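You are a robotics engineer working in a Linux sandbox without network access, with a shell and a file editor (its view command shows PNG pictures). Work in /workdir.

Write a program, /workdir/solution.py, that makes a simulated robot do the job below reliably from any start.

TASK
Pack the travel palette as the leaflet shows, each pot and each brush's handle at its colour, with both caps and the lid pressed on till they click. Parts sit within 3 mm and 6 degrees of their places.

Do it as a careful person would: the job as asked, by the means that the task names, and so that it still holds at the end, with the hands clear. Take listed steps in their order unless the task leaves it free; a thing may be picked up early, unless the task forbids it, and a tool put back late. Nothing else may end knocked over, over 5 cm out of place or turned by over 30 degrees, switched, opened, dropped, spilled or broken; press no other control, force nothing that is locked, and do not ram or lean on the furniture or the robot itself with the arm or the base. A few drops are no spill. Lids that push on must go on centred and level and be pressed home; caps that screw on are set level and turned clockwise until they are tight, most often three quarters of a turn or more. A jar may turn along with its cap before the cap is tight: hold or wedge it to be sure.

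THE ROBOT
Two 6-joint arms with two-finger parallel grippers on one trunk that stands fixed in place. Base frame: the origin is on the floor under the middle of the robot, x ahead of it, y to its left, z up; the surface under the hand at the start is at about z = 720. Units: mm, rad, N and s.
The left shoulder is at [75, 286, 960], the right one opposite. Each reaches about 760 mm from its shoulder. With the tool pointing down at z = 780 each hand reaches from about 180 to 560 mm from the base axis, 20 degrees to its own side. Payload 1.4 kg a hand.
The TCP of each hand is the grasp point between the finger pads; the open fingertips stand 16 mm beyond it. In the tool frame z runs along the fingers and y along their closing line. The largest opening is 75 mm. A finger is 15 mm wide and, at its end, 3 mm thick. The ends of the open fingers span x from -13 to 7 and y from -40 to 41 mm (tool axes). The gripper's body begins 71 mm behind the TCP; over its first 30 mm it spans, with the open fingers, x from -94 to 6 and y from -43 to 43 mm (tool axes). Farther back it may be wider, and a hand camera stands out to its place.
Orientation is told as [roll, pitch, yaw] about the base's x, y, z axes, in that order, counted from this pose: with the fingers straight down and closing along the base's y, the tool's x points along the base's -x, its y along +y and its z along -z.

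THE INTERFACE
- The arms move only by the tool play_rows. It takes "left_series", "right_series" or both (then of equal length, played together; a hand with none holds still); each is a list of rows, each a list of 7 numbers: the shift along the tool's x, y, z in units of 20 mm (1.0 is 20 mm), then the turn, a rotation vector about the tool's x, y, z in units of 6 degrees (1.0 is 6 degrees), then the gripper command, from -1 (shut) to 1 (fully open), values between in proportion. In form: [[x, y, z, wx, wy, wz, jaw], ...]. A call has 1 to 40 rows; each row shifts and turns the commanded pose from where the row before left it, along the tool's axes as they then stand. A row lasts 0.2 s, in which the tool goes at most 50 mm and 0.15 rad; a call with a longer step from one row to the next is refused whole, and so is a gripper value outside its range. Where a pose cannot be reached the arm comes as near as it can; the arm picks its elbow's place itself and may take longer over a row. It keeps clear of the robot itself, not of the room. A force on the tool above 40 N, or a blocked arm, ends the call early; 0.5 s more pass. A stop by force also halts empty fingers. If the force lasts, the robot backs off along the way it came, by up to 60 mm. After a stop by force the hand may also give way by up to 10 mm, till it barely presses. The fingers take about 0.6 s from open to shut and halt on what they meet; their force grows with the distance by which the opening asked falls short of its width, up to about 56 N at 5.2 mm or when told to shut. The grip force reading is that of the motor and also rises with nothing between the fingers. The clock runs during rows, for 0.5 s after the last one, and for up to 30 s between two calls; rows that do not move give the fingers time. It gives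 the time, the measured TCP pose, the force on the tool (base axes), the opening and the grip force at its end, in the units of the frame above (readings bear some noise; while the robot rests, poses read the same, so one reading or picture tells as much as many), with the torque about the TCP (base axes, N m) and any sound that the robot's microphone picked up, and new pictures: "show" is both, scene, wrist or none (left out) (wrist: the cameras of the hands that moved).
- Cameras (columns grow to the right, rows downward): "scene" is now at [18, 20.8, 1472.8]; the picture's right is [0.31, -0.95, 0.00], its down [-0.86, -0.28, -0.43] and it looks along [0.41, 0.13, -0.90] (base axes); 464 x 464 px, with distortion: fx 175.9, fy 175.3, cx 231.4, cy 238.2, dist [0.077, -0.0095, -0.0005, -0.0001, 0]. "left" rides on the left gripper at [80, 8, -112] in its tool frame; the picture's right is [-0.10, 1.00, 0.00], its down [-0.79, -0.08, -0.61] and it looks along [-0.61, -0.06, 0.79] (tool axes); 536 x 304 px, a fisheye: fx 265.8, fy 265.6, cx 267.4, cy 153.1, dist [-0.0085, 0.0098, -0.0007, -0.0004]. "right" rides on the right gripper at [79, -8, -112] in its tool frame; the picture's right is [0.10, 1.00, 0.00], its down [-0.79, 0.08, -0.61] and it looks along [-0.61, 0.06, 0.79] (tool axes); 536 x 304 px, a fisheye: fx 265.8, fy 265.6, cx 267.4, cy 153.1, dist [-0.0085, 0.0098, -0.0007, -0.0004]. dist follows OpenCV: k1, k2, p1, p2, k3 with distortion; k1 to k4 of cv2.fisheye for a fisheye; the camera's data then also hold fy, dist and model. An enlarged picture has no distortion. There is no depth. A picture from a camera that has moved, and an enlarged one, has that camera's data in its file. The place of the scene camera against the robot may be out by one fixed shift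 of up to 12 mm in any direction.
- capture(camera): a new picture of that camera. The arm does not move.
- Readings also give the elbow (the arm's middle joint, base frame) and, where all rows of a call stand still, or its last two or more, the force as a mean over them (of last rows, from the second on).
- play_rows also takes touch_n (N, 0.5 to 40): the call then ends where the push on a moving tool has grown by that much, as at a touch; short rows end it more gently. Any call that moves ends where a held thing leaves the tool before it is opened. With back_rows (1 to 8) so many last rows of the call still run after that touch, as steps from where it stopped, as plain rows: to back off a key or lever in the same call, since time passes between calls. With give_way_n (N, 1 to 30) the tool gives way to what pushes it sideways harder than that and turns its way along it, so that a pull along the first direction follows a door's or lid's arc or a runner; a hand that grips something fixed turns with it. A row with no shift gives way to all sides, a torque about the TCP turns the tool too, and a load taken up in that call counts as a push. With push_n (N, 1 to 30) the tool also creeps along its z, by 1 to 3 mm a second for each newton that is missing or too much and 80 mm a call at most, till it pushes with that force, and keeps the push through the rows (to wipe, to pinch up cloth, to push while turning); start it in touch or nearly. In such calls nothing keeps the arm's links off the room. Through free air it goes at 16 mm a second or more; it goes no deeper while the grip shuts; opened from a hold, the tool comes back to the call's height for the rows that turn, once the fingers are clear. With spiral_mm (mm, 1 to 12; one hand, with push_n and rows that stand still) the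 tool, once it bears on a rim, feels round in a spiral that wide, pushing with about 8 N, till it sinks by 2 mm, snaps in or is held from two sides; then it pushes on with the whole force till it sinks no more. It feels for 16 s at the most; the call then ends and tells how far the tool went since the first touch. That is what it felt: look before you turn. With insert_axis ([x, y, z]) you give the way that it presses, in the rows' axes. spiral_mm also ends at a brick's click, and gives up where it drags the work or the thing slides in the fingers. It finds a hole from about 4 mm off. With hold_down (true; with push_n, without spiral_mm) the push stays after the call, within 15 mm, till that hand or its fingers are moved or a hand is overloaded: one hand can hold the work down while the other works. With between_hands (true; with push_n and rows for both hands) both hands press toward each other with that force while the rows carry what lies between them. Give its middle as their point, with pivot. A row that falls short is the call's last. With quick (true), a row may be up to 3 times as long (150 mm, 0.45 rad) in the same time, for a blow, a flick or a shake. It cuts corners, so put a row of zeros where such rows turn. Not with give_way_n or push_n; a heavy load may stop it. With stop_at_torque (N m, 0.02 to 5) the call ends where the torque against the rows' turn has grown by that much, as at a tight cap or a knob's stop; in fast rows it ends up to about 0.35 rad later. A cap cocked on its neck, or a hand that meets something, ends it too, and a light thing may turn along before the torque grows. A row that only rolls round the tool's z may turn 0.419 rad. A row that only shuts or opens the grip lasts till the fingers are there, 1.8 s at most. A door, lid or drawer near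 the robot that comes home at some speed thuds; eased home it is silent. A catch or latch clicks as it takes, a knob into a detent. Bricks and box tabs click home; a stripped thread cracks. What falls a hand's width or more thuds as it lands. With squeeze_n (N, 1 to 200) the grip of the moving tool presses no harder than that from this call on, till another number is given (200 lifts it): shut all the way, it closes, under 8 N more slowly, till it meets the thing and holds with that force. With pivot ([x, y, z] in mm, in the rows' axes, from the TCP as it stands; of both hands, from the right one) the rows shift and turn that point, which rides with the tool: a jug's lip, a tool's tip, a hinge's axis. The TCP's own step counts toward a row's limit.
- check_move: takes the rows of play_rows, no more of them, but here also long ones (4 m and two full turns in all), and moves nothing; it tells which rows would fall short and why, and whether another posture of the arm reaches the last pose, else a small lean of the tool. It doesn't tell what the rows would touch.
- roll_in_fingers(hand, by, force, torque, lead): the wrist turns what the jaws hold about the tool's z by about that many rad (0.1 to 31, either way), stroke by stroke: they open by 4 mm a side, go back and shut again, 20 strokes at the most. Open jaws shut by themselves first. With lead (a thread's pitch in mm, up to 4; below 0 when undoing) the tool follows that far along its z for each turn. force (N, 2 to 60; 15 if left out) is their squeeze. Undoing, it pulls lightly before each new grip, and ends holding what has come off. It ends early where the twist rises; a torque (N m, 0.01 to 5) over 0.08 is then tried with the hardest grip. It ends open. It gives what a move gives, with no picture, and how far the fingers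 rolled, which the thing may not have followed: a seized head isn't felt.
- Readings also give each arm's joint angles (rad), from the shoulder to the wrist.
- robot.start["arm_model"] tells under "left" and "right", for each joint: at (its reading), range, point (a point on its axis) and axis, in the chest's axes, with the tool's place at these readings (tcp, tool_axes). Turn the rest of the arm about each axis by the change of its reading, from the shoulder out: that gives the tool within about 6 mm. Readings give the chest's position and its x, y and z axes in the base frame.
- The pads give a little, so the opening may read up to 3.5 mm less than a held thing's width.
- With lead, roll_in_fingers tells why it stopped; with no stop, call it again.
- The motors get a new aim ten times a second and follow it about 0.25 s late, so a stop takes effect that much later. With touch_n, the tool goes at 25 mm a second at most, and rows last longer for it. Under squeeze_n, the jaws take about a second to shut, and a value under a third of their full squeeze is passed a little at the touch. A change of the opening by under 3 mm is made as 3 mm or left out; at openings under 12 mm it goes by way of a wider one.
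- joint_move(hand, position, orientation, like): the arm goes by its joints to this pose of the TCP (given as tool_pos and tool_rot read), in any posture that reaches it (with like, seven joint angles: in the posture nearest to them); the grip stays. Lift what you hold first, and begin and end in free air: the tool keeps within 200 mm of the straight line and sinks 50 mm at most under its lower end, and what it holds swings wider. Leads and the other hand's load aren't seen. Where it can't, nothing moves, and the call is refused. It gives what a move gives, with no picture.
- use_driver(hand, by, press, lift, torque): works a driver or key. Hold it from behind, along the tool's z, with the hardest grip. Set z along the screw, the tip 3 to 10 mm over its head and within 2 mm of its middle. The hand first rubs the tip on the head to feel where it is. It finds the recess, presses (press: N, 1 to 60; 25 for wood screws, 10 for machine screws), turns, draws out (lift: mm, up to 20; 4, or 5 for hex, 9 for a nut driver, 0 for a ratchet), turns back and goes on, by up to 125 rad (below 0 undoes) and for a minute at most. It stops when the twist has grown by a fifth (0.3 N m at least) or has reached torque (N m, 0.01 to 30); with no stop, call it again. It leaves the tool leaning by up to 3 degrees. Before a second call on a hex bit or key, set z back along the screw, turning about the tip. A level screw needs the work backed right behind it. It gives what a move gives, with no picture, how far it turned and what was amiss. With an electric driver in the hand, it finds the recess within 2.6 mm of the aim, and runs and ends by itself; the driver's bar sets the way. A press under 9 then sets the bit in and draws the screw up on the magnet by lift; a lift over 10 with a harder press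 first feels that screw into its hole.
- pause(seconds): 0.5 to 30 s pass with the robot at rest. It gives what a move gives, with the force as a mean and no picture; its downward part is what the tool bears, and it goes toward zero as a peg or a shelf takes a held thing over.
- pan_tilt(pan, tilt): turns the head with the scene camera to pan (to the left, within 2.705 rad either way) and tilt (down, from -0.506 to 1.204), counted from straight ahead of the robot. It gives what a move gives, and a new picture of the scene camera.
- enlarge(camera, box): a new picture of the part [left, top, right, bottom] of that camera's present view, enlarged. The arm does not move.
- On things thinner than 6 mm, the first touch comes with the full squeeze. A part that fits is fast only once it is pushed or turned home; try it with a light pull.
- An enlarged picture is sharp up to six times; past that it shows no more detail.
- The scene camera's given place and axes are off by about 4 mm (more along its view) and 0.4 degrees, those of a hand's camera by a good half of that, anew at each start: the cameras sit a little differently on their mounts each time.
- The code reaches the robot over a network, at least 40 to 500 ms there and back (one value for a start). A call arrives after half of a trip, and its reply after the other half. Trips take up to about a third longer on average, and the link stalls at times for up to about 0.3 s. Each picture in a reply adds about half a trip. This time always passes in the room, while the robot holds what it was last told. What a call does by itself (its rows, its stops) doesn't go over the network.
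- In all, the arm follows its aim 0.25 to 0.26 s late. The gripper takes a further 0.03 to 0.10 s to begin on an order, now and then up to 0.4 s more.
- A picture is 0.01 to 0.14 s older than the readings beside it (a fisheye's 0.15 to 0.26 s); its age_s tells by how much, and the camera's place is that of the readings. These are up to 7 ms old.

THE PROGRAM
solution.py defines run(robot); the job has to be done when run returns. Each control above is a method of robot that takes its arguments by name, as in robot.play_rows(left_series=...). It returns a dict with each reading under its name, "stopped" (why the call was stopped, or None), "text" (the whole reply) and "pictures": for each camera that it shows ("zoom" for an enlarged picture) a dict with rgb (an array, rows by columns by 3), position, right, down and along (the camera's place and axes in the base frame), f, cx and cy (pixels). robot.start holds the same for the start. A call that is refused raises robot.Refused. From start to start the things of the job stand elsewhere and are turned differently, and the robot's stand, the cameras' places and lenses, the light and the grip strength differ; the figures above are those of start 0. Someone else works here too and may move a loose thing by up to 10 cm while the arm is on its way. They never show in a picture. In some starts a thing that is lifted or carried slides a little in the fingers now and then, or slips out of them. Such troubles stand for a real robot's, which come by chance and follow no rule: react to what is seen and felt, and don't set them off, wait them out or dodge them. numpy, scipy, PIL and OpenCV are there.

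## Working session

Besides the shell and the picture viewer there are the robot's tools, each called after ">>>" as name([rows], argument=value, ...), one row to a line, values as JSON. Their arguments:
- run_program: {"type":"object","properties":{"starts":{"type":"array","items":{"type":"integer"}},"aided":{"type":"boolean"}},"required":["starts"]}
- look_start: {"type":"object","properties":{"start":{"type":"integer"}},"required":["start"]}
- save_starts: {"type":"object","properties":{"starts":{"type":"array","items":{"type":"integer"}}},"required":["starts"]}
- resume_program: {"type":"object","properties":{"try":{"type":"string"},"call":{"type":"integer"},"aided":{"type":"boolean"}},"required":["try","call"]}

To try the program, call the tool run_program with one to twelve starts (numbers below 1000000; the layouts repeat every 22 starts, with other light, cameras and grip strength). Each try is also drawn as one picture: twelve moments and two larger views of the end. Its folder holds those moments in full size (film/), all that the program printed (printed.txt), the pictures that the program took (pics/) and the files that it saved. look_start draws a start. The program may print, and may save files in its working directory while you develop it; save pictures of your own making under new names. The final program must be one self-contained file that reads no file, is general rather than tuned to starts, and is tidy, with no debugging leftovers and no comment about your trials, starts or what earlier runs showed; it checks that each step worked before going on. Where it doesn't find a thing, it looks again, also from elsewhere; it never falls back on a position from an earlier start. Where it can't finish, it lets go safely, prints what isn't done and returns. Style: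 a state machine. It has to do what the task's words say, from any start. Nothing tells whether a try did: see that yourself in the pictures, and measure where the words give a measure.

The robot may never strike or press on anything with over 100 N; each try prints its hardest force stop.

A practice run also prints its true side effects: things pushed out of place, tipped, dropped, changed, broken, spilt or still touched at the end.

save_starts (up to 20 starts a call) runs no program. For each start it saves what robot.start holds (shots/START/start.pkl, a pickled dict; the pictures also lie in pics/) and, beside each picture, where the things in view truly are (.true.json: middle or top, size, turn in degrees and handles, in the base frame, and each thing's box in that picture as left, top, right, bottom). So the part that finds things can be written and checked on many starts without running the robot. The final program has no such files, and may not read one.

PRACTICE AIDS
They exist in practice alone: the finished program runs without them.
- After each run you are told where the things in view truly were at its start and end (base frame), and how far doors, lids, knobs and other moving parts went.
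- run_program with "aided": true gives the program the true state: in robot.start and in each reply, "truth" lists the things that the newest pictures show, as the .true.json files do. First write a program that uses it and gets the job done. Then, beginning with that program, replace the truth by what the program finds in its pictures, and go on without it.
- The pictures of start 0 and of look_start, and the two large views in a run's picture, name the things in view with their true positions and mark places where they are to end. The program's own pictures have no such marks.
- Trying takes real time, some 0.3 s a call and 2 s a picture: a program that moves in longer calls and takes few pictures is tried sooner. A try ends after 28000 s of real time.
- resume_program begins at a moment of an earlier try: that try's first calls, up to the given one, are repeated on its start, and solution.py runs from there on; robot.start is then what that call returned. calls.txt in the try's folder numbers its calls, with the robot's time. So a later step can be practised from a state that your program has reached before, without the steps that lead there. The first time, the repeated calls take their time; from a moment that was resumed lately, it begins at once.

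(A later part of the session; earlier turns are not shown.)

View /workdir/runs/024_start660/film.png

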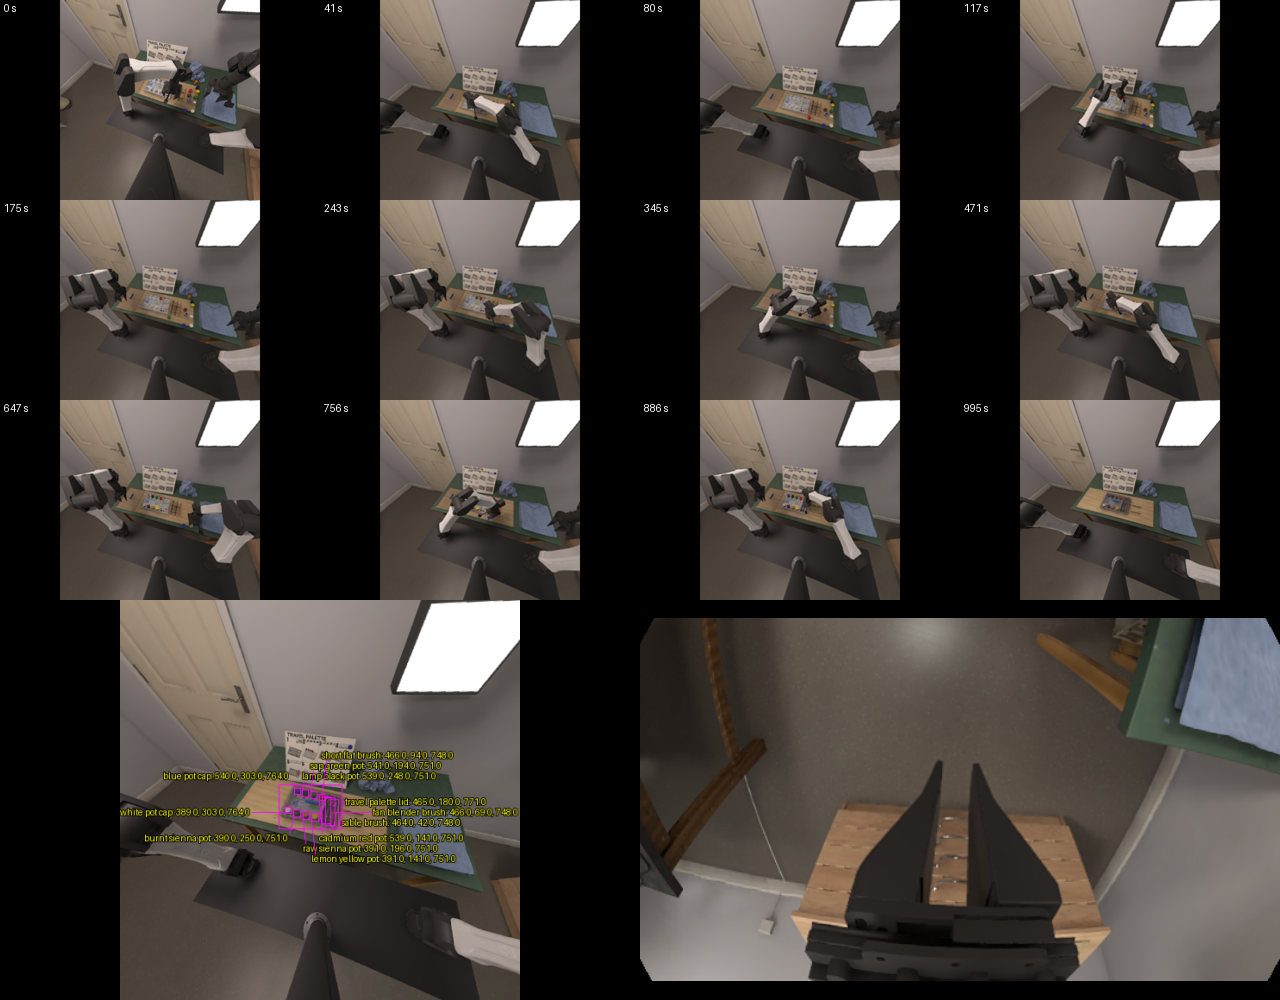

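```bash
cd /workdir/dev; cat src/d_parts.py src/e_ground.py
```

```text
# ---------------------------------------------------------------- the parts

class Turned:
    """A body of revolution about z, given by rings (z, radius, paint above it, is a sharp edge)."""

    def __init__(self, rings, bulk=()):
        self.z, self.r = (np.array([ring[i] for ring in rings], float) for i in (0, 1))
        self.paints = [ring[2] for ring in rings[:-1]]
        self.sharp = [i for i, ring in enumerate(rings) if ring[3]]
        self.normals = unit(np.c_[np.diff(self.z), -np.diff(self.r)])
        self.rings = np.array([circle(Z * z, r, around(20))[0] for z, r in zip(self.z, self.r)])
        self.hull = self.rings.reshape(-1, 3)
        self.radius = self.r.max()
        self.solids = [self.hull, *bulk]
        run = np.r_[0, np.cumsum(np.hypot(np.diff(self.z), np.diff(self.r)))]
        self.skin = np.vstack([circle(Z * np.interp(s, run, self.z), max(np.interp(s, run, self.r) - 1, 0), around(12))[0]
                               for s in np.linspace(0, run[-1], int(run[-1] / 4))])

    def hidden(self, points, eye):
        share = (self.z - points[:, 2:]) / (eye[2] - points[:, 2:] + 1e-9)
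        crossing = points[:, None, :2] + share[..., None] * (eye - points)[:, None, :2]
        return ((share > 1e-6) & (share < 1) & (norm(crossing, axis=2) < self.r - 0.4)).any(1)

    def edges(self, pose, eye):
        eye, edges = pose.inv(eye), []
        facing, distance = np.arctan2(eye[1], eye[0]), norm(eye[:2])
        for i in self.sharp:
            angles = facing + around(int(np.clip(3 * self.r[i], 14, 52)))
            points, tangents = circle(Z * self.z[i], self.r[i], angles)
            rays = unit(eye - points)
            rays = np.c_[rays[:, 0] * np.cos(angles) + rays[:, 1] * np.sin(angles), rays[:, 2]]
            seen = (rays @ self.normals[i - 1:i + 1].T > 0.15).any(1)
            edges.append((points[seen], tangents[seen]))
        for i in np.flatnonzero(np.diff(self.z) > 5) if distance > 1.5 * self.radius else ():
            for side in (1, -1):
                angle = np.array([facing + side * np.arccos(self.r[i] / distance)])
                ends = [circle(Z * self.z[k], self.r[k], angle)[0][0] for k in (i, i + 1)]
                edges.append(segment(*ends, int((self.z[i + 1] - self.z[i]) / 3)))
        points, tangents = joined(edges)
        seen = ~self.hidden(points, eye)
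        return pose(points[seen]), tangents[seen] @ pose.R.T

    def patches(self, pose, eye):
        """Convex pieces (points, paint), the farthest first."""
        level = pose.inv(eye)[2]
        below = [i for i in range(len(self.paints)) if self.z[i] + self.z[i + 1] < 2 * level]
        above = [i for i in reversed(range(len(self.paints))) if i not in below]
        return [(pose(self.rings[i:i + 2].reshape(-1, 3)), self.paints[i]) for i in above + below]


class Bar:
    """The lid's handle, along x; the clear shell under it hardly shows."""

    def __init__(self, half, paint):
        x, y, z = half
        box = np.array([-x, x, -y, y, -z, z])
        lines = [segment((-x + 2, j * y, k * z), (x - 2, j * y, k * z), 22) for j in (1, -1) for k in (1, -1)]
        lines += [segment((i * x, 1 - y, k * z), (i * x, y - 1, k * z), 7) for i in (1, -1) for k in (1, -1)]
        lines += [segment((i * x, j * y, 1 - z), (i * x, j * y, z - 1), 5) for i in (1, -1) for j in (1, -1)]
        self.edges = edge_model(lines, box[None])
        self.hull, self.paints, self.radius = corners_of(box), [paint], y
        self.solids = [self.hull, corners_of((*centred(LID_HALF), -LID_DROP, -z))]
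        self.skin = joined(rectangle(*centred(np.array(LID_HALF) - 1), -LID_DROP, 40))[0]

    def patches(self, pose, eye):
        return [(pose(self.hull), self.paints[0])]


POT_HALF, CAP_HALF, CAP_RADIUS, LID_HALF = 18.25, 5.7, 17.55, (159.0, 111.5)
BRUSH_HALF, BRUSH_RADIUS, FERRULE = 97.5, 5.0, 45.0
LID_SHELL, HANDLE_HALF = 32.0, (39.6, 6.65, 8.0)
LID_DROP = LID_SHELL + HANDLE_HALF[2]


def pot_shape(paint, capped):
    """A pot about the middle of its capped height."""
    rings = [(0, 0, "white", False), (0, 15.3, "white", True), (1.6, 16.9, "white", True),
             (5.0, 17.05, paint, paint != "white"), (21.55, 17.15, "white", paint != "white")]
    if capped:
        rings += [(25.1, CAP_RADIUS, paint, True), (36.2, CAP_RADIUS, paint, True), (36.5, 0, None, False)]
    else:
        rings += [(24.7, 17.1, "white", True), (26.0, 13.6, "white", False), (32.8, 13.65, "white", True),
                  (32.8, 12.2, paint, paint != "white"), (32.8, 0, None, False)]
    return Turned([(z - POT_HALF, *rest) for z, *rest in rings])


def cap_shape(paint):
    return Turned([(-CAP_HALF, 0, paint, False), (-CAP_HALF, 14.9, paint, True), (-CAP_HALF, CAP_RADIUS, paint, True),
                   (CAP_HALF - 0.3, CAP_RADIUS, paint, True), (CAP_HALF, 0, None, False)])


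def brush_shape(paint):
    """A brush's handle and ferrule about the middle of the whole brush, bristles toward z."""
    rings = [(-BRUSH_HALF, 0, paint, False), (-BRUSH_HALF, 2.7, paint, True), (-55, 3.75, paint, False),
             (-20, 4.42, paint, False), (12, 4.95, paint, False),
             (FERRULE, 4.8, "brass", True), (54, 4.4, "brass", False), (54, 0, None, False)]
    girth = 1.1 if paint == "orange" else 1.0
    return Turned([(z, girth * r, *rest) for z, r, *rest in rings], [corners_of((-5, 5, -9, 9, 54, BRUSH_HALF))])


@dataclass(eq=False)
class Part:
    name: str
    kind: str
    paint: str
    shape: object
    goal: Pose
    pose: Pose = None
    lost: bool = True
    lifted: bool = False
    packed: bool = False
    clicked: bool = False
    attempts: int = 0
    missed_at: list = field(default_factory=list)

    @property
    def slim(self):
        return self.kind in ("brush", "lid")

    @property
    def snaps(self):
        return self.kind in ("cap", "lid")


def leaflet_parts():
    """All parts in the leaflet's order, with their places in the tray's frame."""
    pots = {"red": "cadmium red", "green": "sap green", "black": "lamp black", "blue": "cobalt blue",
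            "yellow": "lemon yellow", "orange": "raw sienna", "brown": "burnt sienna", "white": "titanium white"}
    brushes = {"black": "short flat", "purple": "fan blender", "orange": "sable"}
    open_pots = ("white", "blue")
    parts = [Part(name + " pot", "pot", paint, pot_shape(paint, paint not in open_pots), Pose(WELLS[paint] + Z * POT_HALF))
             for paint, name in pots.items()]
    parts += [Part(paint + " pot cap", "cap", paint, cap_shape(paint), Pose(WELLS[paint] + Z * (2 * POT_HALF - CAP_HALF)))
              for paint in open_pots]
    parts += [Part(name + " brush", "brush", paint, brush_shape(paint), Pose([0, SLOTS[paint], NOTCH + BRUSH_RADIUS], swing(Z, X)))
              for paint, name in brushes.items()]
    lid = Part("lid", "lid", "azure", Bar(HANDLE_HALF, "azure"), Pose(Z * (LEDGE + LID_DROP), turn(Z * np.pi / 2)))
    return parts + [lid]


def match_colours(view, part, poses, slack, free):
    """Slides each pose across the view to where its colours match best; gives fits, the one that explains most first."""
    cell = 1.5 if not part.slim else 1.0
    middle, depth = view.project(poses[0].p), view.depth(poses[0].p)
    step, margin = cell * view.f / depth, int(slack / cell)
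    outline = (view.project(np.vstack([pose(part.shape.hull) for pose in poses])) - middle) / step
    low = np.maximum(np.floor(outline.min(0)) - 3, -200).astype(int)
    high = np.minimum(np.ceil(outline.max(0)) + 3, 200).astype(int)
    grid = middle + step * np.stack(np.meshgrid(*(np.arange(a - margin, b + margin) for a, b in zip(low, high))), -1)
    usable = view.sample(free, grid).astype(np.float32)
    paints = sorted(set(part.shape.paints))
    maps = {paint: view.sample(view.paint(paint), grid) for paint in paints}
    fits = []
    for pose in poses:
        labels = np.zeros((high - low)[::-1], np.uint8)
        for points, paint in part.shape.patches(pose, view.pose.p):
            corners = ((view.project(points) - middle) / step - low).clip(-1e3, 1e3)
            cv2.fillConvexPoly(labels, cv2.convexHull((corners * 16).astype(np.int32)), paints.index(paint) + 1, shift=4)
        body = (labels > 0).astype(np.float32)
        surround = cv2.dilate(body, np.ones((5, 5))) - body
        total = -cv2.matchTemplate(maps[part.paint] * usable, surround, cv2.TM_CCORR)
        for i, paint in enumerate(paints):
            total += cv2.matchTemplate((2 * maps[paint] - 1) * usable, np.float32(labels == i + 1), cv2.TM_CCORR)
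        total /= 0.8 * cv2.matchTemplate(usable, body, cv2.TM_CCORR) + 0.2 * body.sum() + 1
        row, column = np.unravel_index(total.argmax(), total.shape)
        shift = view.pose.R[:, :2] @ [column - margin, row - margin] * cell
        fits.append(Fit(pose.shifted(shift), matched=int(body.sum()), colour=float(total.max())))
    return sorted(fits, key=lambda fit: -fit.colour * fit.matched)


def handle_end(view, part, pose):
    """By how much a brush lies farther along its axis than a pose has it: its end is the first edge across its handle."""
    eye, shifts = pose.inv(view.pose.p), np.arange(16, -16, -0.25)
    arc = circle(-Z * BRUSH_HALF, part.shape.r[1], np.arctan2(eye[1], eye[0]) + np.linspace(-0.7, 0.7, 9))[0]
    sides = pose((shifts + [[-0.8], [0.8]])[..., None, None] * Z + arc)
    before, after = view.sample(view.tones, view.project(sides))
    shown = view.shows(sides.reshape(-1, 3)).reshape(sides.shape[:3]).all((0, 2))
    change = np.sqrt(np.square(after - before).sum(2).mean(1)) * shown
    steps = np.flatnonzero(change > 12 + 0.2 * change.max())
    return shifts[steps[0] + change[steps[0]:][:8].argmax()] if len(steps) else 0.0


def fit_part(view, part, pose, prior, free, mean=None, ground=None):
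    """Fits a part's edges from a pose that is within about 2 mm across the view."""
    reach = float(np.clip(np.round(2.2 * view.f / view.depth(pose.p)), 2, 7))
    edges = ground.screened(part.shape, pose) if ground else part.shape.edges
    if part.kind == "brush":
        along = np.r_[pose.axis, 0, 0, 0]
        prior = prior + 1e3 * np.outer(along, along)
    fit = fit_edges(view, edges, pose, prior, (reach, (reach + 2) // 2, 2, 2), free, mean)
    if part.kind == "brush":
        shift = fit.pose.axis * handle_end(view, part, fit.pose)
        mean = (mean or pose).shifted(shift)
        fit = fit_edges(view, edges, fit.pose.shifted(shift), prior, (2, 2), free, mean)
    fit.colour = match_colours(view, part, [fit.pose], 0, free)[0].colour
    if ground and not part.slim:
        fit.rare = fit.pose.axis[2] < 0.5 if part.kind == "cap" else fit.pose.axis[2] < -0.5 or leaning(fit.pose)
    return fit


def both_ways(part, pose):
    """A cap's outline and colour don't tell which way up it is."""
    return [pose] + [pose @ Pose(R=FLIP)] * (part.kind == "cap")


def fit_resting(view, part, pose, ground, free):
    """Fits a part that isn't held. A brush is too thin to show how far off it is, so the ground tells that."""
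    if part.kind != "brush":
        give = 0.1 if leaning(pose) else 0.03
        return best_of(fit_part(view, part, start, spread(4, [give, give, 0.15]), free, ground=ground)
                       for start in both_ways(part, pose))
    for _ in range(2):
        fit = fit_part(view, part, ground.rested(part, pose, view.pose.p), spread([4, 4, 0.01], [1e-4, 1e-4, 0.1]), free)
        pose = fit.pose
    return fit


def fit_freely(view, part, pose, ground, free):
    """Fits a pot or cap near a pose at any distance and in any stance: the camera's own pose may be well off."""
    fits, places = [], pose.p + np.outer((0, -27, -18, -9, 9, 18), unit(pose.p - view.pose.p))
    any_way = tipped(range(20, 100 if part.kind == "cap" else 180, 20), 18)
    for ways, count in (([pose.R], 3), (any_way, 8)):
        for match in match_colours(view, part, [Pose(p, R) for p in places for R in ways], 24, free)[:count]:
            for start in both_ways(part, match.pose):
                fit = Fit(start)
                for _ in range(3):
                    fit = fit_part(view, part, fit.pose, spread(10, 0.1), free, start, ground)
                    fits.append(fit)
    return fits


def tipped(tilts, count):
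    """Upright, and tipped by each of these angles (degrees) in so many directions."""
    return turn(np.vstack([0 * Z] + [circle(0 * Z, tilt * DEG, around(count))[0] for tilt in tilts]))


def leaning(pose):
    return 0.17 < abs(pose.axis[2]) < 0.985


def squared(pose):
    """The pose with its axis made plumb or level, whichever is nearer."""
    axis = unit(pose.axis * ([0, 0, 1] if abs(pose.axis[2]) > 0.5 else [1, 1, 0]))
    return Pose(pose.p, swing(pose.axis, axis) @ pose.R)


def rough_places(view, part, ground, free):
    """Lists of poses, one list for each patch of the part's colour that may be the part."""
    cell = 1.5 if part.slim else 3.0
    height = {"pot": 20, "cap": 8, "brush": 19, "lid": LID_DROP}[part.kind]
    x0, x1, y0, y1 = WORK_AREA
    plane = ground.board(np.stack(np.meshgrid(np.arange(x0, x1, cell), np.arange(y0, y1, cell), [height]), -1)[:, :, 0])
    pixels = view.project(plane)
    flat = view.sample(view.paint(part.paint) * free, pixels) * (view.depth(plane) > 20)
    if not part.slim:
        flat = cv2.morphologyEx(flat, cv2.MORPH_TOPHAT, np.ones((23, 23)))
        blob = cv2.GaussianBlur(flat, (0, 0), 3) - 0.7 * cv2.blur(flat, (25, 25))
        peaks = np.argwhere((blob == cv2.dilate(blob, np.ones((9, 9)))) & (blob > 0.12))
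        peaks = sorted(peaks, key=lambda peak: -blob[tuple(peak)])[:8]
        return [ground.stances(part, plane[tuple(peak)], 9) for peak in peaks]
    count, labels = cv2.connectedComponents(cv2.morphologyEx(np.uint8(flat > 0.5), cv2.MORPH_CLOSE, np.ones((3, 3))))
    places = []
    for label in np.flatnonzero(np.bincount(labels.ravel())[1:] > 120) + 1:
        points = plane[labels == label]
        variances, axes = np.linalg.eigh(np.cov(points.T))
        length, width = np.sqrt(12 * variances[:0:-1])
        if part.kind == "brush" and 70 < length < 190 and width < 25:
            places += [[Pose(points.mean(0) + 22 * along, swing(Z, along))] for along in (axes[:, 2], -axes[:, 2])]
        elif part.kind == "lid" and 55 < length < 125 and width < 40:
            yaw = np.arctan2(axes[1, 2], axes[0, 2])
            places.append([Pose(points.mean(0), turn(Z * (yaw + a * DEG))) for a in range(-8, 9, 2)])
    return places


def fit_stances(view, part, poses, ground, free, slack):
    """Fits those poses that best suit both the ground and the colours in the view."""
    poses = [ground.rested(part, pose, view.pose.p) for pose in poses]
    return [fit_resting(view, part, ground.rested(part, match.pose, view.pose.p), ground, free)
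            for match in match_colours(view, part, poses, slack, free)[:4 if part.slim else 7] if match.colour > 0]


def search_part(view, part, ground, free):
    """Looks for a part all over the work area; gives one fit for each likely place, the best first."""
    fits = []
    for poses in rough_places(view, part, ground, free):
        fit = best_of(fit_stances(view, part, poses, ground, free, 25 if part.kind == "brush" else 13))
        if fit and fit.support < 0.8 and part.attempts and not part.slim:
            tilts = (22, 45, 68, 115) * ground.uneven(fit.pose.p) + (90,)
            fit = best_of([fit] + fit_stances(view, part, [Pose(fit.pose.p, R) for R in tipped(tilts, 14)], ground, free, 9))
        fits += [fit] if fit else []
    return sorted(fits, key=lambda fit: -fit.score)


# ---------------------------------------------------------------- heights

class Ground:
    """A map of heights in the world, on a millimetre grid in the board's frame."""
    LOW, SIZE = np.array([-330, -660]), (760, 1320)

    def __init__(self, board, heights):
        self.board, self.heights, self.grown = board, heights, {}

    @classmethod
    def bare(cls, board, tray):
        """The table, the board, the shirts, the leaflet, the brush rests and the empty tray."""
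        ground = cls(board, np.full(cls.SIZE, TABLE_Z, np.float32))
        ground.fill(board, *centred(BOARD_HALF), 0)
        ground.fill(board, *SHIRTS)
        for x in range(*LEAFLET[:2]):
            ground.fill(board, x, x + 1, *LEAFLET[2:], TABLE_Z - BOARD_Z + (x - LEAFLET[0]) * LEAFLET_SLOPE)
        for x in REST_X:
            ground.fill(board, x - RIB_HALF, x + RIB_HALF, *REST_Y, RIB_TOP + 1)
            for y in REST_SLOTS:
                ground.fill(board, x - RIB_HALF, x + RIB_HALF, y - 6, y + 6, NOTCH + 1)
        ground.fill(tray, -LIP_INNER[0], LIP_INNER[0], DIVIDER[0], LIP_INNER[1], DECK)
        ground.fill(tray, -LIP_INNER[0], LIP_INNER[0], -LIP_INNER[1], DIVIDER[0], BAY_FLOOR)
        ground.fill(tray, *MIXING, MIXING_FLOOR)
        for well in WELLS.values():
            ground.draw(ground.heights, tray(circle(well, 19, around(32))[0]), BOARD_Z + WELL_FLOOR)
        for box in sorted(TRAY_WALLS, key=lambda box: box[5]):
            ground.fill(tray, *box[:4], box[5])
        return ground

    def cells(self, points):
        index = np.round(self.board.inv(points)[..., :2] - self.LOW).astype(int)
        return np.clip(index[..., 0], 0, self.SIZE[0] - 1), np.clip(index[..., 1], 0, self.SIZE[1] - 1)

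    def draw(self, heights, points, z):
        return cv2.fillConvexPoly(heights, cv2.convexHull(np.int32(np.c_[self.cells(points)][:, ::-1])), float(z))

    def fill(self, frame, x0, x1, y0, y1, z):
        self.draw(self.heights, frame(corners_of((x0, x1, y0, y1, 0, 0))), BOARD_Z + z)

    def with_parts(self, parts):
        heights = self.heights.copy()
        for part in parts:
            for points in map(part.pose, part.shape.solids):
                np.maximum(heights, self.draw(np.zeros_like(heights), points, points[:, 2].max()), out=heights)
        return Ground(self.board, heights)

    def under(self, points, margin=0):
        """The greatest height within a margin of each point."""
        if margin not in self.grown:
            disc = cv2.getStructuringElement(cv2.MORPH_ELLIPSE, (2 * margin + 1,) * 2)
            self.grown[margin] = cv2.dilate(self.heights, disc)
        return self.grown[margin][self.cells(points)]

    def screened(self, shape, rest):
        """A function that gives those edges of a resting body which the ground doesn't hide."""
        rest = rest.shifted(Z * max(self.under(rest.p) - rest(shape.hull)[:, 2].min(), 0))

        def edges_at(pose, eye):
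            points, tangents = shape.edges(pose, eye)
            rays = rest(pose.inv(points))[:, None] + np.outer(np.arange(4, 26, 3), unit(eye - pose.p))
            seen = (rays[..., 2] > self.under(rays) - 1.5).all(1)
            return points[seen], tangents[seen]
        return edges_at

    def uneven(self, point):
        return bool(np.ptp(self.under(circle(point, 24, around(48))[0])) > 4)

    def stances(self, part, point, doubt):
        """The usual ways in which a pot or cap stands, leans or lies near a point."""
        if part.kind == "pot":
            return [Pose(point, R) for R in (*tipped([90], 16), FLIP)]
        ways = tipped((16, 22, 28), 16)
        skin = part.shape.skin @ ways.transpose(0, 2, 1)
        places = np.vstack([circle(point, reach, around(8))[0] for reach in (0, doubt / 2, doubt)])
        heights = (self.under(places[:, None, None] + skin) - skin[..., 2]).max(2)
        return [Pose(point, R) for R in ways[np.unique(heights.argmin(1))]]

    def seat_levels(self, part, places, R):
        """For a level part at each of these places, the heights at which it may rest."""
        if part.kind == "lid":
            floors = np.percentile(self.under(places[:, None] + part.shape.skin @ R.T), [50, 90], axis=1).T
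        else:
            floors = self.under(places[:, None] + circle(0 * Z, 5, around(6))[0])
        return floors + (LID_DROP if part.kind == "lid" else -(part.shape.hull @ R[2]).min())

    def seated(self, part, pose):
        """The nearest pose in which a part rests level on the ground, or None if it seems to hover."""
        pose = squared(pose)
        rise = min(self.seat_levels(part, pose.p[None], pose.R)[0] - pose.p[2], key=abs)
        return pose.shifted(Z * rise) if abs(rise) < 14 else None

    def laid(self, pose):
        """How a brush comes to lie over a line: on the two highest supports, one on each side of its middle."""
        along, reach = unit(pose.axis * [1, 1, 0]), np.arange(1, BRUSH_HALF - 3)
        middles = pose.p + np.outer([-3, 0, 3], np.cross(Z, along))[:, None]
        ahead, behind = (self.under(middles + side * np.outer(reach, along)).min(0) for side in (1, -1))
        slopes = (ahead - behind[:, None]) / (reach + reach[:, None])
        heights = ahead - slopes * reach + BRUSH_RADIUS
        axis = unit(along + Z * slopes.flat[heights.argmax()])
        return Pose([*pose.p[:2], heights.max()], swing(pose.axis, axis) @ pose.R)

    def rested(self, part, pose, eye):
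        """Slides a part along the line of sight to where it rests on the ground."""
        if part.kind == "brush":
            levels = np.arange(TABLE_Z, BOARD_Z + 50, 2)
            places = eye + np.outer((levels - eye[2]) / (pose.p[2] - eye[2]), pose.p - eye)
            poses = [self.laid(Pose(place, pose.R)) for place in places]
            heights = np.array([laid.p[2] for laid in poses])
            laid = poses[np.argmin(np.abs(heights - levels) + 0.1 * np.abs(heights - pose.p[2]))]
            return Pose(eye + (pose.p - eye) * (laid.p[2] - eye[2]) / (pose.p[2] - eye[2]), laid.R)
        skin = part.shape.skin @ pose.R.T
        skin = skin[skin[:, 2] < skin[:, 2].min() + 16] * (1 if part.slim or leaning(pose) else [0.8, 0.8, 1])
        levels = np.arange(TABLE_Z, BOARD_Z + 45) - (np.vstack(part.shape.solids) @ pose.R[2]).min()
        places = eye + np.outer((levels - eye[2]) / (pose.p[2] - eye[2]), pose.p - eye)
        points = places[:, None] + skin
        clear = (points[..., 2] > self.under(points) - 0.6).all(1)
        level = clear & (np.abs(self.seat_levels(part, places, pose.R) - levels[:, None]) < 0.7).any(1)
        if level.any() and not leaning(pose):
            return Pose(places[level][np.abs(levels[level] - pose.p[2]).argmin()], pose.R)
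        return Pose(places[np.argmax(clear)], pose.R)
```

```bash
cd /workdir/dev; cat sn.py t15.py s4.py x4.py; cat t17.py c17.py
```

```text
"""Rebuild wrist views from snap.pkl (v2) for offline tests."""
from lib import *
from rp import getlog,dec
class FR:
    class Refused(Exception): pass
    def __init__(s,st): s.start=st
    def enlarge(s,**k): return {'pictures':{'zoom':s.pic}}
_C={}
def load(run):
    if run not in _C:
        d,st,L=getlog(run); _C[run]=(st,L,{s['n']:s for s in pickle.load(open(d+'/snap.pkl','rb'))})
    return _C[run]
def PP(x): return None if x is None else Pose(*x)
def state(run,n):
    st,L,S=load(run); s=S[n]; fr=FR(st); P=Packer(fr); P.board=PP(s['board']); P.set_tray(PP(s['tray']))
    for p,x in zip(P.parts,s['parts']): p.pose=PP(x[0]); p.packed,p.clicked,p.lost=x[1:]
    P.part=None if s['part'] is None else P.parts[s['part']]; P.held=PP(s['held'])
    P.arm=arm=P.arms[s['hand']=='right']; arm.mount=PP(s['mount']); arm.opening=s['opening']; arm.balance=s['balance']; arm.calibrated=s['calibrated']
    if s['move']: P.move=Move(arm,*map(PP,s['move'][:3]),s['move'][3],50)
    arm.q=s['q']; arm.lash=s['lash']; arm.take_joints(arm.q); ix=np.arange(len(arm.errors)) if len(s['errors'])==len(arm.errors) else np.r_[0:30,42:51,54,55]; arm.errors[ix]=s['errors']; arm.doubt*=1e-6; arm.doubt[np.ix_(ix,ix)]=s['doubt']; arm.take_joints=lambda *a: None
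    fr.pic=dec(L[n-1][2])['pictures']['zoom']
    return P,arm,arm.look(CLOSE),s
def draw(view,part,pose,im=None,col=(255,0,0),k=1):
    im=big(view,k,1.2) if im is None else im
    pts=(TRAY_EDGES if part is None else part.shape.edges)(pose,view.pose.p)[0]; return dots(im,view.project(pts[view.shows(pts)]),col,k,6)
def truth_of(s,part):
    for k,t in s['truth'].items():
        if k==part.name or (part.kind=='lid' and 'lid' in k): return t
def show(items,cols=3,scale=1):
    """items: (run,n); draws the expected part (red) and tray (green)"""
    ims=[]
    for run,n in items:
        P,arm,v,s=state(run,n); im=draw(v,None,P.tray,col=(0,255,0))
        if P.part and P.part.pose: draw(v,P.part,arm.tool@P.held if P.held else P.part.pose,im)
        ims.append(lab(im,'%s #%d'%(run,n)))
    mont(ims,cols,'m.png',scale=scale)
if __name__=='__main__':
    show([(sys.argv[1],int(n)) for n in sys.argv[2:]],cols=min(3,len(sys.argv)-2))
from sn import *
from t10 import yp
run,n=sys.argv[1],int(sys.argv[2]); P,arm,v,s=None,None,None,None
st,L,S=load(run); s=S[n]; P=Packer(FR(st)); P.board=PP(s['board']); P.set_tray(PP(s['tray']))
for p,x in zip(P.parts,s['parts']): p.pose=PP(x[0]); p.packed,p.clicked,p.lost=x[1:]
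part=P.parts[s['part']]; t=time.time(); m=Planner(P.arms,P.ground.with_parts(P.others(part)),part,[]).plan(P.goal(part))
print(part.name,part.pose.p,part.pose.axis,time.time()-t,m and (m.arm.hand,yp(m.source@m.grip),yp(m.place@m.grip),m.place.p,m.place.axis))
from sv import *
ims=[]
for a in sys.argv[1:]:
    run,n=a.split(':'); P,arm,v,s=state(run,int(n)); part=P.part; P.anchor(v); k=part.pose
    f=P.sight_near(v,part,22); c=v.project((f.pose if f else k).p).astype(int).clip(95,v.size-95)
    im=big(v,2,1.6); 
    if f: draw(v,part,f.pose,im,(0,255,255),2); print(a,'s%.2f c%.2f m%d'%(f.support,f.colour,f.matched),f.pose.p-k.p,f.pose.axis)
    else: draw(v,part,k,im,(255,0,0),2)
    ims+=[lab(im[2*(c[1]-95):2*(c[1]+95),2*(c[0]-95):2*(c[0]+95)].copy(),a)]
mont(ims,4,'m.png',scale=1)
# dev only: drops parts on purpose to practise the recovery
_rng = np.random.default_rng(); _DROP = {'on': False, 'n': {}, 'm': None}
_tv = Packer.travel
def _travel(P, pose):
    k = P.part and P.part.name
    if P.held is not None and P.move.place is not P.move.source and _DROP['n'].get(k, 0) < 1 and _DROP['m'] is not P.move:
        _DROP['m'] = P.move
        if _rng.random() < dict(pot=.3 if P.part.paint != 'white' else .6, cap=.6, brush=.4, lid=.8)[P.part.kind]:
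            _DROP['on'] = True; _DROP['n'][k] = 1; P.troubles -= 1
    _tv(P, pose)
Packer.travel = _travel
_pl = Arm.play
def _play(s, wishes, **k):
    if _DROP['on']:
        _DROP['on'] = False; n = min(int(_rng.integers(6, 10) if _rng.random() < .5 else _rng.integers(8, 16)), len(wishes) - 1)
        _pl(s, wishes[:n]); s.least_opening = None; s.jaw = 2 * (s.opening + 5) / FULL_OPENING - 1; _pl(s, (wishes + wishes[-1:])[n:n + 2])
        s.jaw = -1.0; _pl(s, [s.wish] * 3); print('DROPPED', PK.part.name, n, len(wishes), s.tool.p)
        raise Trouble('dropped')
    _pl(s, wishes, **k)
Arm.play = _play
"""track() on all calls; stores results for comparison.  args: out RUN..."""
from sv import *
R={}
for a in sys.argv[2:]:
    run=a.split(':')[0]; st,L,S=load(run); out=[]; N=0; t0=time.time()
    for n in [int(x) for x in a.split(':')[1:]] or S:
        s=S[n]; w=s['where']
        if 'track' not in w: continue
        P,arm,v,s=state(run,n); T=dict(s['truth']); T.setdefault('palette tray',dict(centre=[*(np.round((P.board.p[:2]-[15,30])/50)*50+[15,30]),742],yaw=-90))
        k=[x for x in w if x in('approach','grasp','verify','seek')][0]; b=off(P,T,P.part); N+=1
        if norm(b[:3])>120: continue
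        F={}; sg=P.sight; P.sight=lambda *a: F.setdefault('f',sg(*a))
        home=k=='verify' and P.move.final
        ok=P.track(6 if k=='grasp' else 8 if home else 22); e=off(P,T,P.part); f=F['f']
        R[run,n]=(P.part.name,home,ok,e,f and (f.support,f.colour,f.matched))
        if not ok or norm(e[:3])>7 or abs(e[3]-e[4])>8 or ':' in a or f.support<.62: out.append('%d%s %s:%.0f,%.0f,%.0f t%.0f/%.0f%s'%(n,k[0].upper(),P.part.paint[:3]+P.part.kind[0],*e,' s%.2f c%.2f'%(f.support,f.colour) if ok else ' NONE'))
    print(run,N,'%.0fs'%(time.time()-t0),' | '.join(out),flush=True); _C=__import__('sn')._C; _C.clear()
pickle.dump(R,open(sys.argv[1],'wb'))
import pickle,sys,numpy as np,collections
np.set_printoptions(precision=2,suppress=True,linewidth=200)
for f in sys.argv[1:]:
    R={}
    for g in f.split('+'): R.update(pickle.load(open(g,'rb')))
    D=collections.defaultdict(list)
    for (name,home,ok,e,s) in R.values():
        if ok: D[name.split()[-1],home].append([*s,*e[:3],e[3]-e[4]])
    for k in sorted(D):
        a=np.array(D[k]); print(f,k,len(a),'s',np.percentile(a[:,0],[0,5,50]),'med',np.median(a[:,3:],0),'p90',np.percentile(abs(a[:,3:]),90,axis=0))
```

```bash
cd /workdir/runs; awk '/^#59[0-9]|^#6[0-9][0-9]/{p=1} p' 023_start471/debug.txt | cut -c1-150 | head -130
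```

```text
#606 SURVEY tray [412.5 130.9 729. ] lost ['sable brush'] packed 9
#606 1214s PLAN blue pot cap right 144/44>-90/-35 [ 274.6 -149.7  747. ]
  #609 track A1 s0.97 c0.86 [ 1.1 -0.1  0. ] z739.5 tilt180
  #612 track A0 s0.93 c0.44 [-0.2  0.2 -0. ] z739.5 tilt180
  #618 lower from [0. 0.] to [-0.2 -0.6 -0.5 -0.6  0.6] gap 7.2 F 7.1
Trouble in grasp: the fingers met something by the blue pot cap
#626 SURVEY tray [412.5 130.9 729. ] lost ['sable brush'] packed 9
#626 1282s PLAN blue pot cap right 144/44>-90/-35 [ 274.6 -149.7  747. ]
  #629 track A1 s0.96 c0.85 [ 1.1 -0.   0. ] z739.5 tilt180
  #632 track A0 s0.91 c0.39 [ 0.4  0.1 -0. ] z739.5 tilt180
  #638 lower from [0. 0.] to [-0.3 -0.4 -0.3 -0.1  0.2] gap 6.6 F 7.3
Trouble in grasp: the fingers met something by the blue pot cap
#646 SURVEY tray [412.5 130.9 729. ] lost ['sable brush'] packed 9
#646 1350s PLAN blue pot cap right 144/44>-90/-35 [ 274.6 -149.7  747. ]
  #649 track A1 s0.97 c0.85 [ 1.  -0.1  0. ] z739.5 tilt180
  #652 track A0 s0.93 c0.46 [ 0.8 -0.3 -0. ] z739.5 tilt180
  #655 lower from [0. 0.] to [ 0.  0. -0.  0. -0.] gap 0.3 F 0.3
  #656 grasp open 34.4 [-1.9 -0.  -2.   0.  -0.2  0. ]
  #659 inspect 0 held [-2.2 -0.  -2.6  0.  -0.2  0.1] to go [ -0.1   0.9 -39.7  -0.3   0.1  -0.2] misfit 1.0
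  #666 lower from [ 0.8 -0.7] to [ 1.7 -3.4 -2.4 -0.6  0.3] gap 7.5 F 8.6
  #671 track A0 s0.96 c0.69 [-0.6 -0.7 -0.7] z746.3 tilt90
#671 1426s PLAN blue pot cap right -89/-40>84/41 [274.2 -49.7 737.1]
  #673 track A0 s0.82 c0.72 [-0.6 -1.5  0.2] z746.6 tilt90
  #676 track A0 s0.72 c0.52 [-0.3 -0.5 -0. ] z746.6 tilt90
  #679 lower from [0. 0.] to [-0.   0.  -0.  -0.1  0. ] gap 0.5 F -0.7
  #680 grasp open 34.2 [-0.5 -0.  -0.5  0.5 -0.3  0.4]
  #683 inspect 1 held [-0.5  0.  -0.6  0.2 -0.3  0.7] to go [ -1.5   0.7 -40.3   0.4  -0.2  -0.3] misfit 1.7
  #688 lower from [0.1 0.9] to [ 1.2  1.3 -0.2 -0.1  0.1] gap 9.7 F 8.0
  #693 track A0 s0.91 c0.78 [-0.8  1.9 -2.4] z734.7 tilt180
#693 1466s PLAN blue pot cap right 107/40>-90/-40 [ 274.6 -149.7  747. ]
  #695 track A1 s0.98 c0.80 [0.7 1.3 0. ] z734.7 tilt180
  #698 track A0 s0.90 c0.77 [-0.4 -0.1 -0. ] z734.7 tilt180
  #701 lower from [0. 0.] to [ 0.4  0.6  0.1 -0.1  0. ] gap -0.3 F 0.5
  #702 grasp open 33.8 [-1.3 -0.  -1.  -0.1 -0.1 -0.2]
  #705 inspect 0 held [-0.9  0.  -1.5 -0.1 -0.1 -0.2] to go [ -0.9  -0.1 -39.7   0.1   0.1  -0.2] misfit 1.0
  #713 lower from [0.1 0.3] to [ 0.3 -1.5 -1.7 -0.3  0.3] gap 2.5 F 6.2
  #718 track A0 s0.92 c0.55 [ 2.3 -4.4 -0.7] z746.3 tilt90
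#718 1518s PLAN blue pot cap right 89/-34>84/47 [274.2 -49.7 737.1]
  #721 track A0 s0.90 c0.39 [ 3.5  6.6 12.3] z758.6 tilt83
#721 1532s PLAN blue pot cap right 90/-37>119/37 [274.2 -49.7 737.1]
  #723 track A0 s0.75 c0.71 [ -2.3  -2.9 -12.1] z746.5 tilt90
#723 1539s PLAN blue pot cap right -90/-40>84/41 [274.2 -49.7 737.1]
  #726 track A0 s1.00 c0.72 [-0.3 -5.  -0. ] z746.5 tilt90
  #729 track A0 s0.68 c0.49 [-0.7 -0.4  4.2] z750.7 tilt93
  #732 lower from [0. 0.] to [ 1.6  0.   0.  -0.4 -0. ] gap 0.7 F 1.5
Trouble in grasp: the fingers didn't close on the blue pot cap
#740 SURVEY tray [412.5 130.9 729. ] lost ['sable brush'] packed 9
#740 1576s PLAN blue pot cap right 96/49>89/-30 [274.4 -99.7 747. ]
  #742 track A1 s0.90 c0.77 [-1.9  1.9  3.8] z738.5 tilt179
  #745 track A0 s0.83 c0.75 [-1.2  1.9 -3.8] z734.7 tilt180
  #748 lower from [0. 0.] to [ 0.7  0.5  0.1 -0.2  0. ] gap -0.8 F 0.4
  #749 grasp open 34.0 [ 0.9  0.  -0.6 -0.1  0.3 -0. ]
  #751 inspect 0 held [ 1.   0.  -0.5 -0.1  0.3 -0. ] to go [  0.2   1.3 -39.1   0.2  -0.2   0.2] misfit 1.5
  #758 lower from [ 0.2 -0.1] to [ 1.2  0.7  0.3 -0.1 -0. ] gap 6.8 F 5.0
  #763 track A0 s0.88 c0.50 [3.  2.6 9.8] z756.8 tilt97
#763 1632s PLAN blue pot cap right 88/-36>84/44 [274.2 -49.7 739.3]
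  #765 track A0 s0.92 c0.70 [-0.5  2.6 -4. ] z752.8 tilt94
  #768 track A0 s0.78 c0.65 [-0.6  0.6 -6.4] z746.3 tilt90
  #772 lower from [0. 0.] to [-0.2 -0.2 -0.1  0.  -0.1] gap 0.1 F 0.3
  #773 grasp open 34.2 [0.5 0.  0.3 0.2 0.3 0.1]
  #775 inspect 0 held [ 2.9  0.  -1.7  0.2  0.3  0.1] to go [ -1.1   2.5 -37.5   0.2   0.4  -0.2] misfit 2.9
  #785 lower from [0.4 0. ] to [-3.4 -7.2 -2.2  0.8 -0.3] gap 4.8 F 6.4
  #790 track A0 s0.86 c0.75 [ 4.5 14.8 -4.5] z734.7 tilt180
#790 1675s PLAN blue pot cap right 77/50>89/-30 [274.4 -99.7 747. ]
  #792 track A0 s0.89 c0.76 [0.3 1.2 0. ] z734.7 tilt180
  #795 track A0 s0.80 c0.73 [-0.9 -2.7 -0. ] z734.7 tilt180
  #800 lower from [0. 0.] to [-1.5  0.6  0.1 -0.2  0.2] gap -1.1 F 0.8
  #801 grasp open 34.0 [-0.7  0.  -1.   0.1  0.1  0. ]
  #803 inspect 0 held [ 2.6 -0.  -5.8 -0.   0.1  0.1] to go [ -0.1   0.3 -45.6  -0.1  -0.2   0.2] misfit 0.4
  #809 lower from [0.5 0.9] to [0.9 0.2 0.2 0.  0.1] gap 12.1 F 6.8
  #814 track A0 s0.94 c0.77 [ 0.7  1.8 -0.7] z746.3 tilt90
#815 1739s PLAN blue pot cap left -92/45>24/-29 [274.4 -99.7 739.3]
  #817 track A0 s0.97 c0.86 [-0.8 -1.6  0. ] z746.3 tilt90
Not done: blue pot cap, short flat brush, fan blender brush, sable brush, lid
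END calls 821 time 1760 cpu 432 packed 9
```

```bash
cd /workdir/dev; export OMP_NUM_THREADS=1; grep -n "class Fit" -A48 src/b_view.py; python s4.py 023_start471:671 023_start471:673 023_start471:676 023_start471:718 023_start471:726 023_start471:814 023_start471:817 023_start471:695
```

```text
104:class Fit:
105-    """A body's pose as measured in one view."""
106-    pose: Pose
107-    information: np.ndarray = field(default_factory=lambda: np.zeros((6, 6)))
108-    matched: int = 0
109-    support: float = 0.0
110-    colour: float = 0.0
111-    rare: bool = False
112-
113-    @property
114-    def score(self):
115-        return self.support + self.colour - 0.15 * self.rare
116-
117-    @property
118-    def merit(self):
119-        """Ranks poses of the same thing: one that explains more edges is better, a rare stance is worse."""
120-        return self.score + 1.5 * np.log(1 + self.matched) - 0.35 * self.rare
121-
122-
123-def best_of(fits):
124-    return max(fits, key=lambda fit: fit.merit, default=None)
125-
126-
127-def spread(shift, tilt):
128-    """The information matrix of a pose that is known to these deviations."""
129-    return np.diag(1 / np.r_[np.ones(3) * shift, np.ones(3) * tilt] ** 2)
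130-
131-
132-def edge_profiles(view, points, tangents, reach):
133-    """Contrast across projected edges, in half pixel steps from -reach to reach."""
134-    pixels = view.project(points)
135-    along = unit(view.project(points + 0.1 * tangents) - pixels)
136-    across = np.c_[-along[:, 1], along[:, 0]]
137-    steps = np.arange(-reach - 1, reach + 1.1, 0.5)
138-    grid = (pixels[:, None, None] + across[:, None, None] * steps[:, None, None]
139-            + along[:, None, None] * np.array([-1.5, 0, 1.5])[:, None])
140-    colours = view.sample(view.tones, grid).mean(2)
141-    return pixels, across, steps[1:-1], norm(colours[:, 2:] - colours[:, :-2], axis=2)
142-
143-
144-def find_edges(view, points, tangents, reach):
145-    """For each edge point: its normal, the offset to the edge that is seen, and if there is one."""
146-    _, across, steps, contrast = edge_profiles(view, points, tangents, reach)
147-    before, middle, after = contrast[:, :-2], contrast[:, 1:-1], contrast[:, 2:]
148-    peaks = middle * ((middle >= before) & (middle >= after))
149-    best = np.argmax(np.sqrt(peaks) / (1 + (steps[1:-1] / reach) ** 2), axis=1)
150-    a, b, c, peak = (v[np.arange(len(points)), best] for v in (before, middle, after, peaks))
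151-    offset = steps[best + 1] + 0.5 * np.clip(0.5 * (a - c) / np.minimum(a - 2 * b + c, -1e-6), -1, 1)
152-    return across, offset, peak > 3
023_start471:671 s0.96 c0.69 m48 [-0.21 -0.4   1.99] [ 0.01 -1.    0.  ]
023_start471:673 s0.82 c0.72 m41 [-0.12 -0.75  0.38] [ 0.01 -1.   -0.03]
023_start471:676 s0.82 c0.48 m41 [-0.86 -0.46  5.21] [ 0.02 -1.   -0.02]
023_start471:718 s0.92 c0.55 m46 [ 4.07 -4.55  0.46] [0.01 1.   0.02]
023_start471:726 s1.00 c0.72 m50 [-0.1 -4.7 -0.3] [-0.01 -1.   -0.05]
023_start471:814 s0.94 c0.77 m47 [1.17 2.5  2.41] [0.04 1.   0.01]
023_start471:817 s0.97 c0.86 m115 [-1.1  -1.82  0.33] [-0.05 -1.   -0.02]
023_start471:695 s0.98 c0.80 m120 [ 1.24 -0.27  1.12] [ 0. -0. -1.]
```

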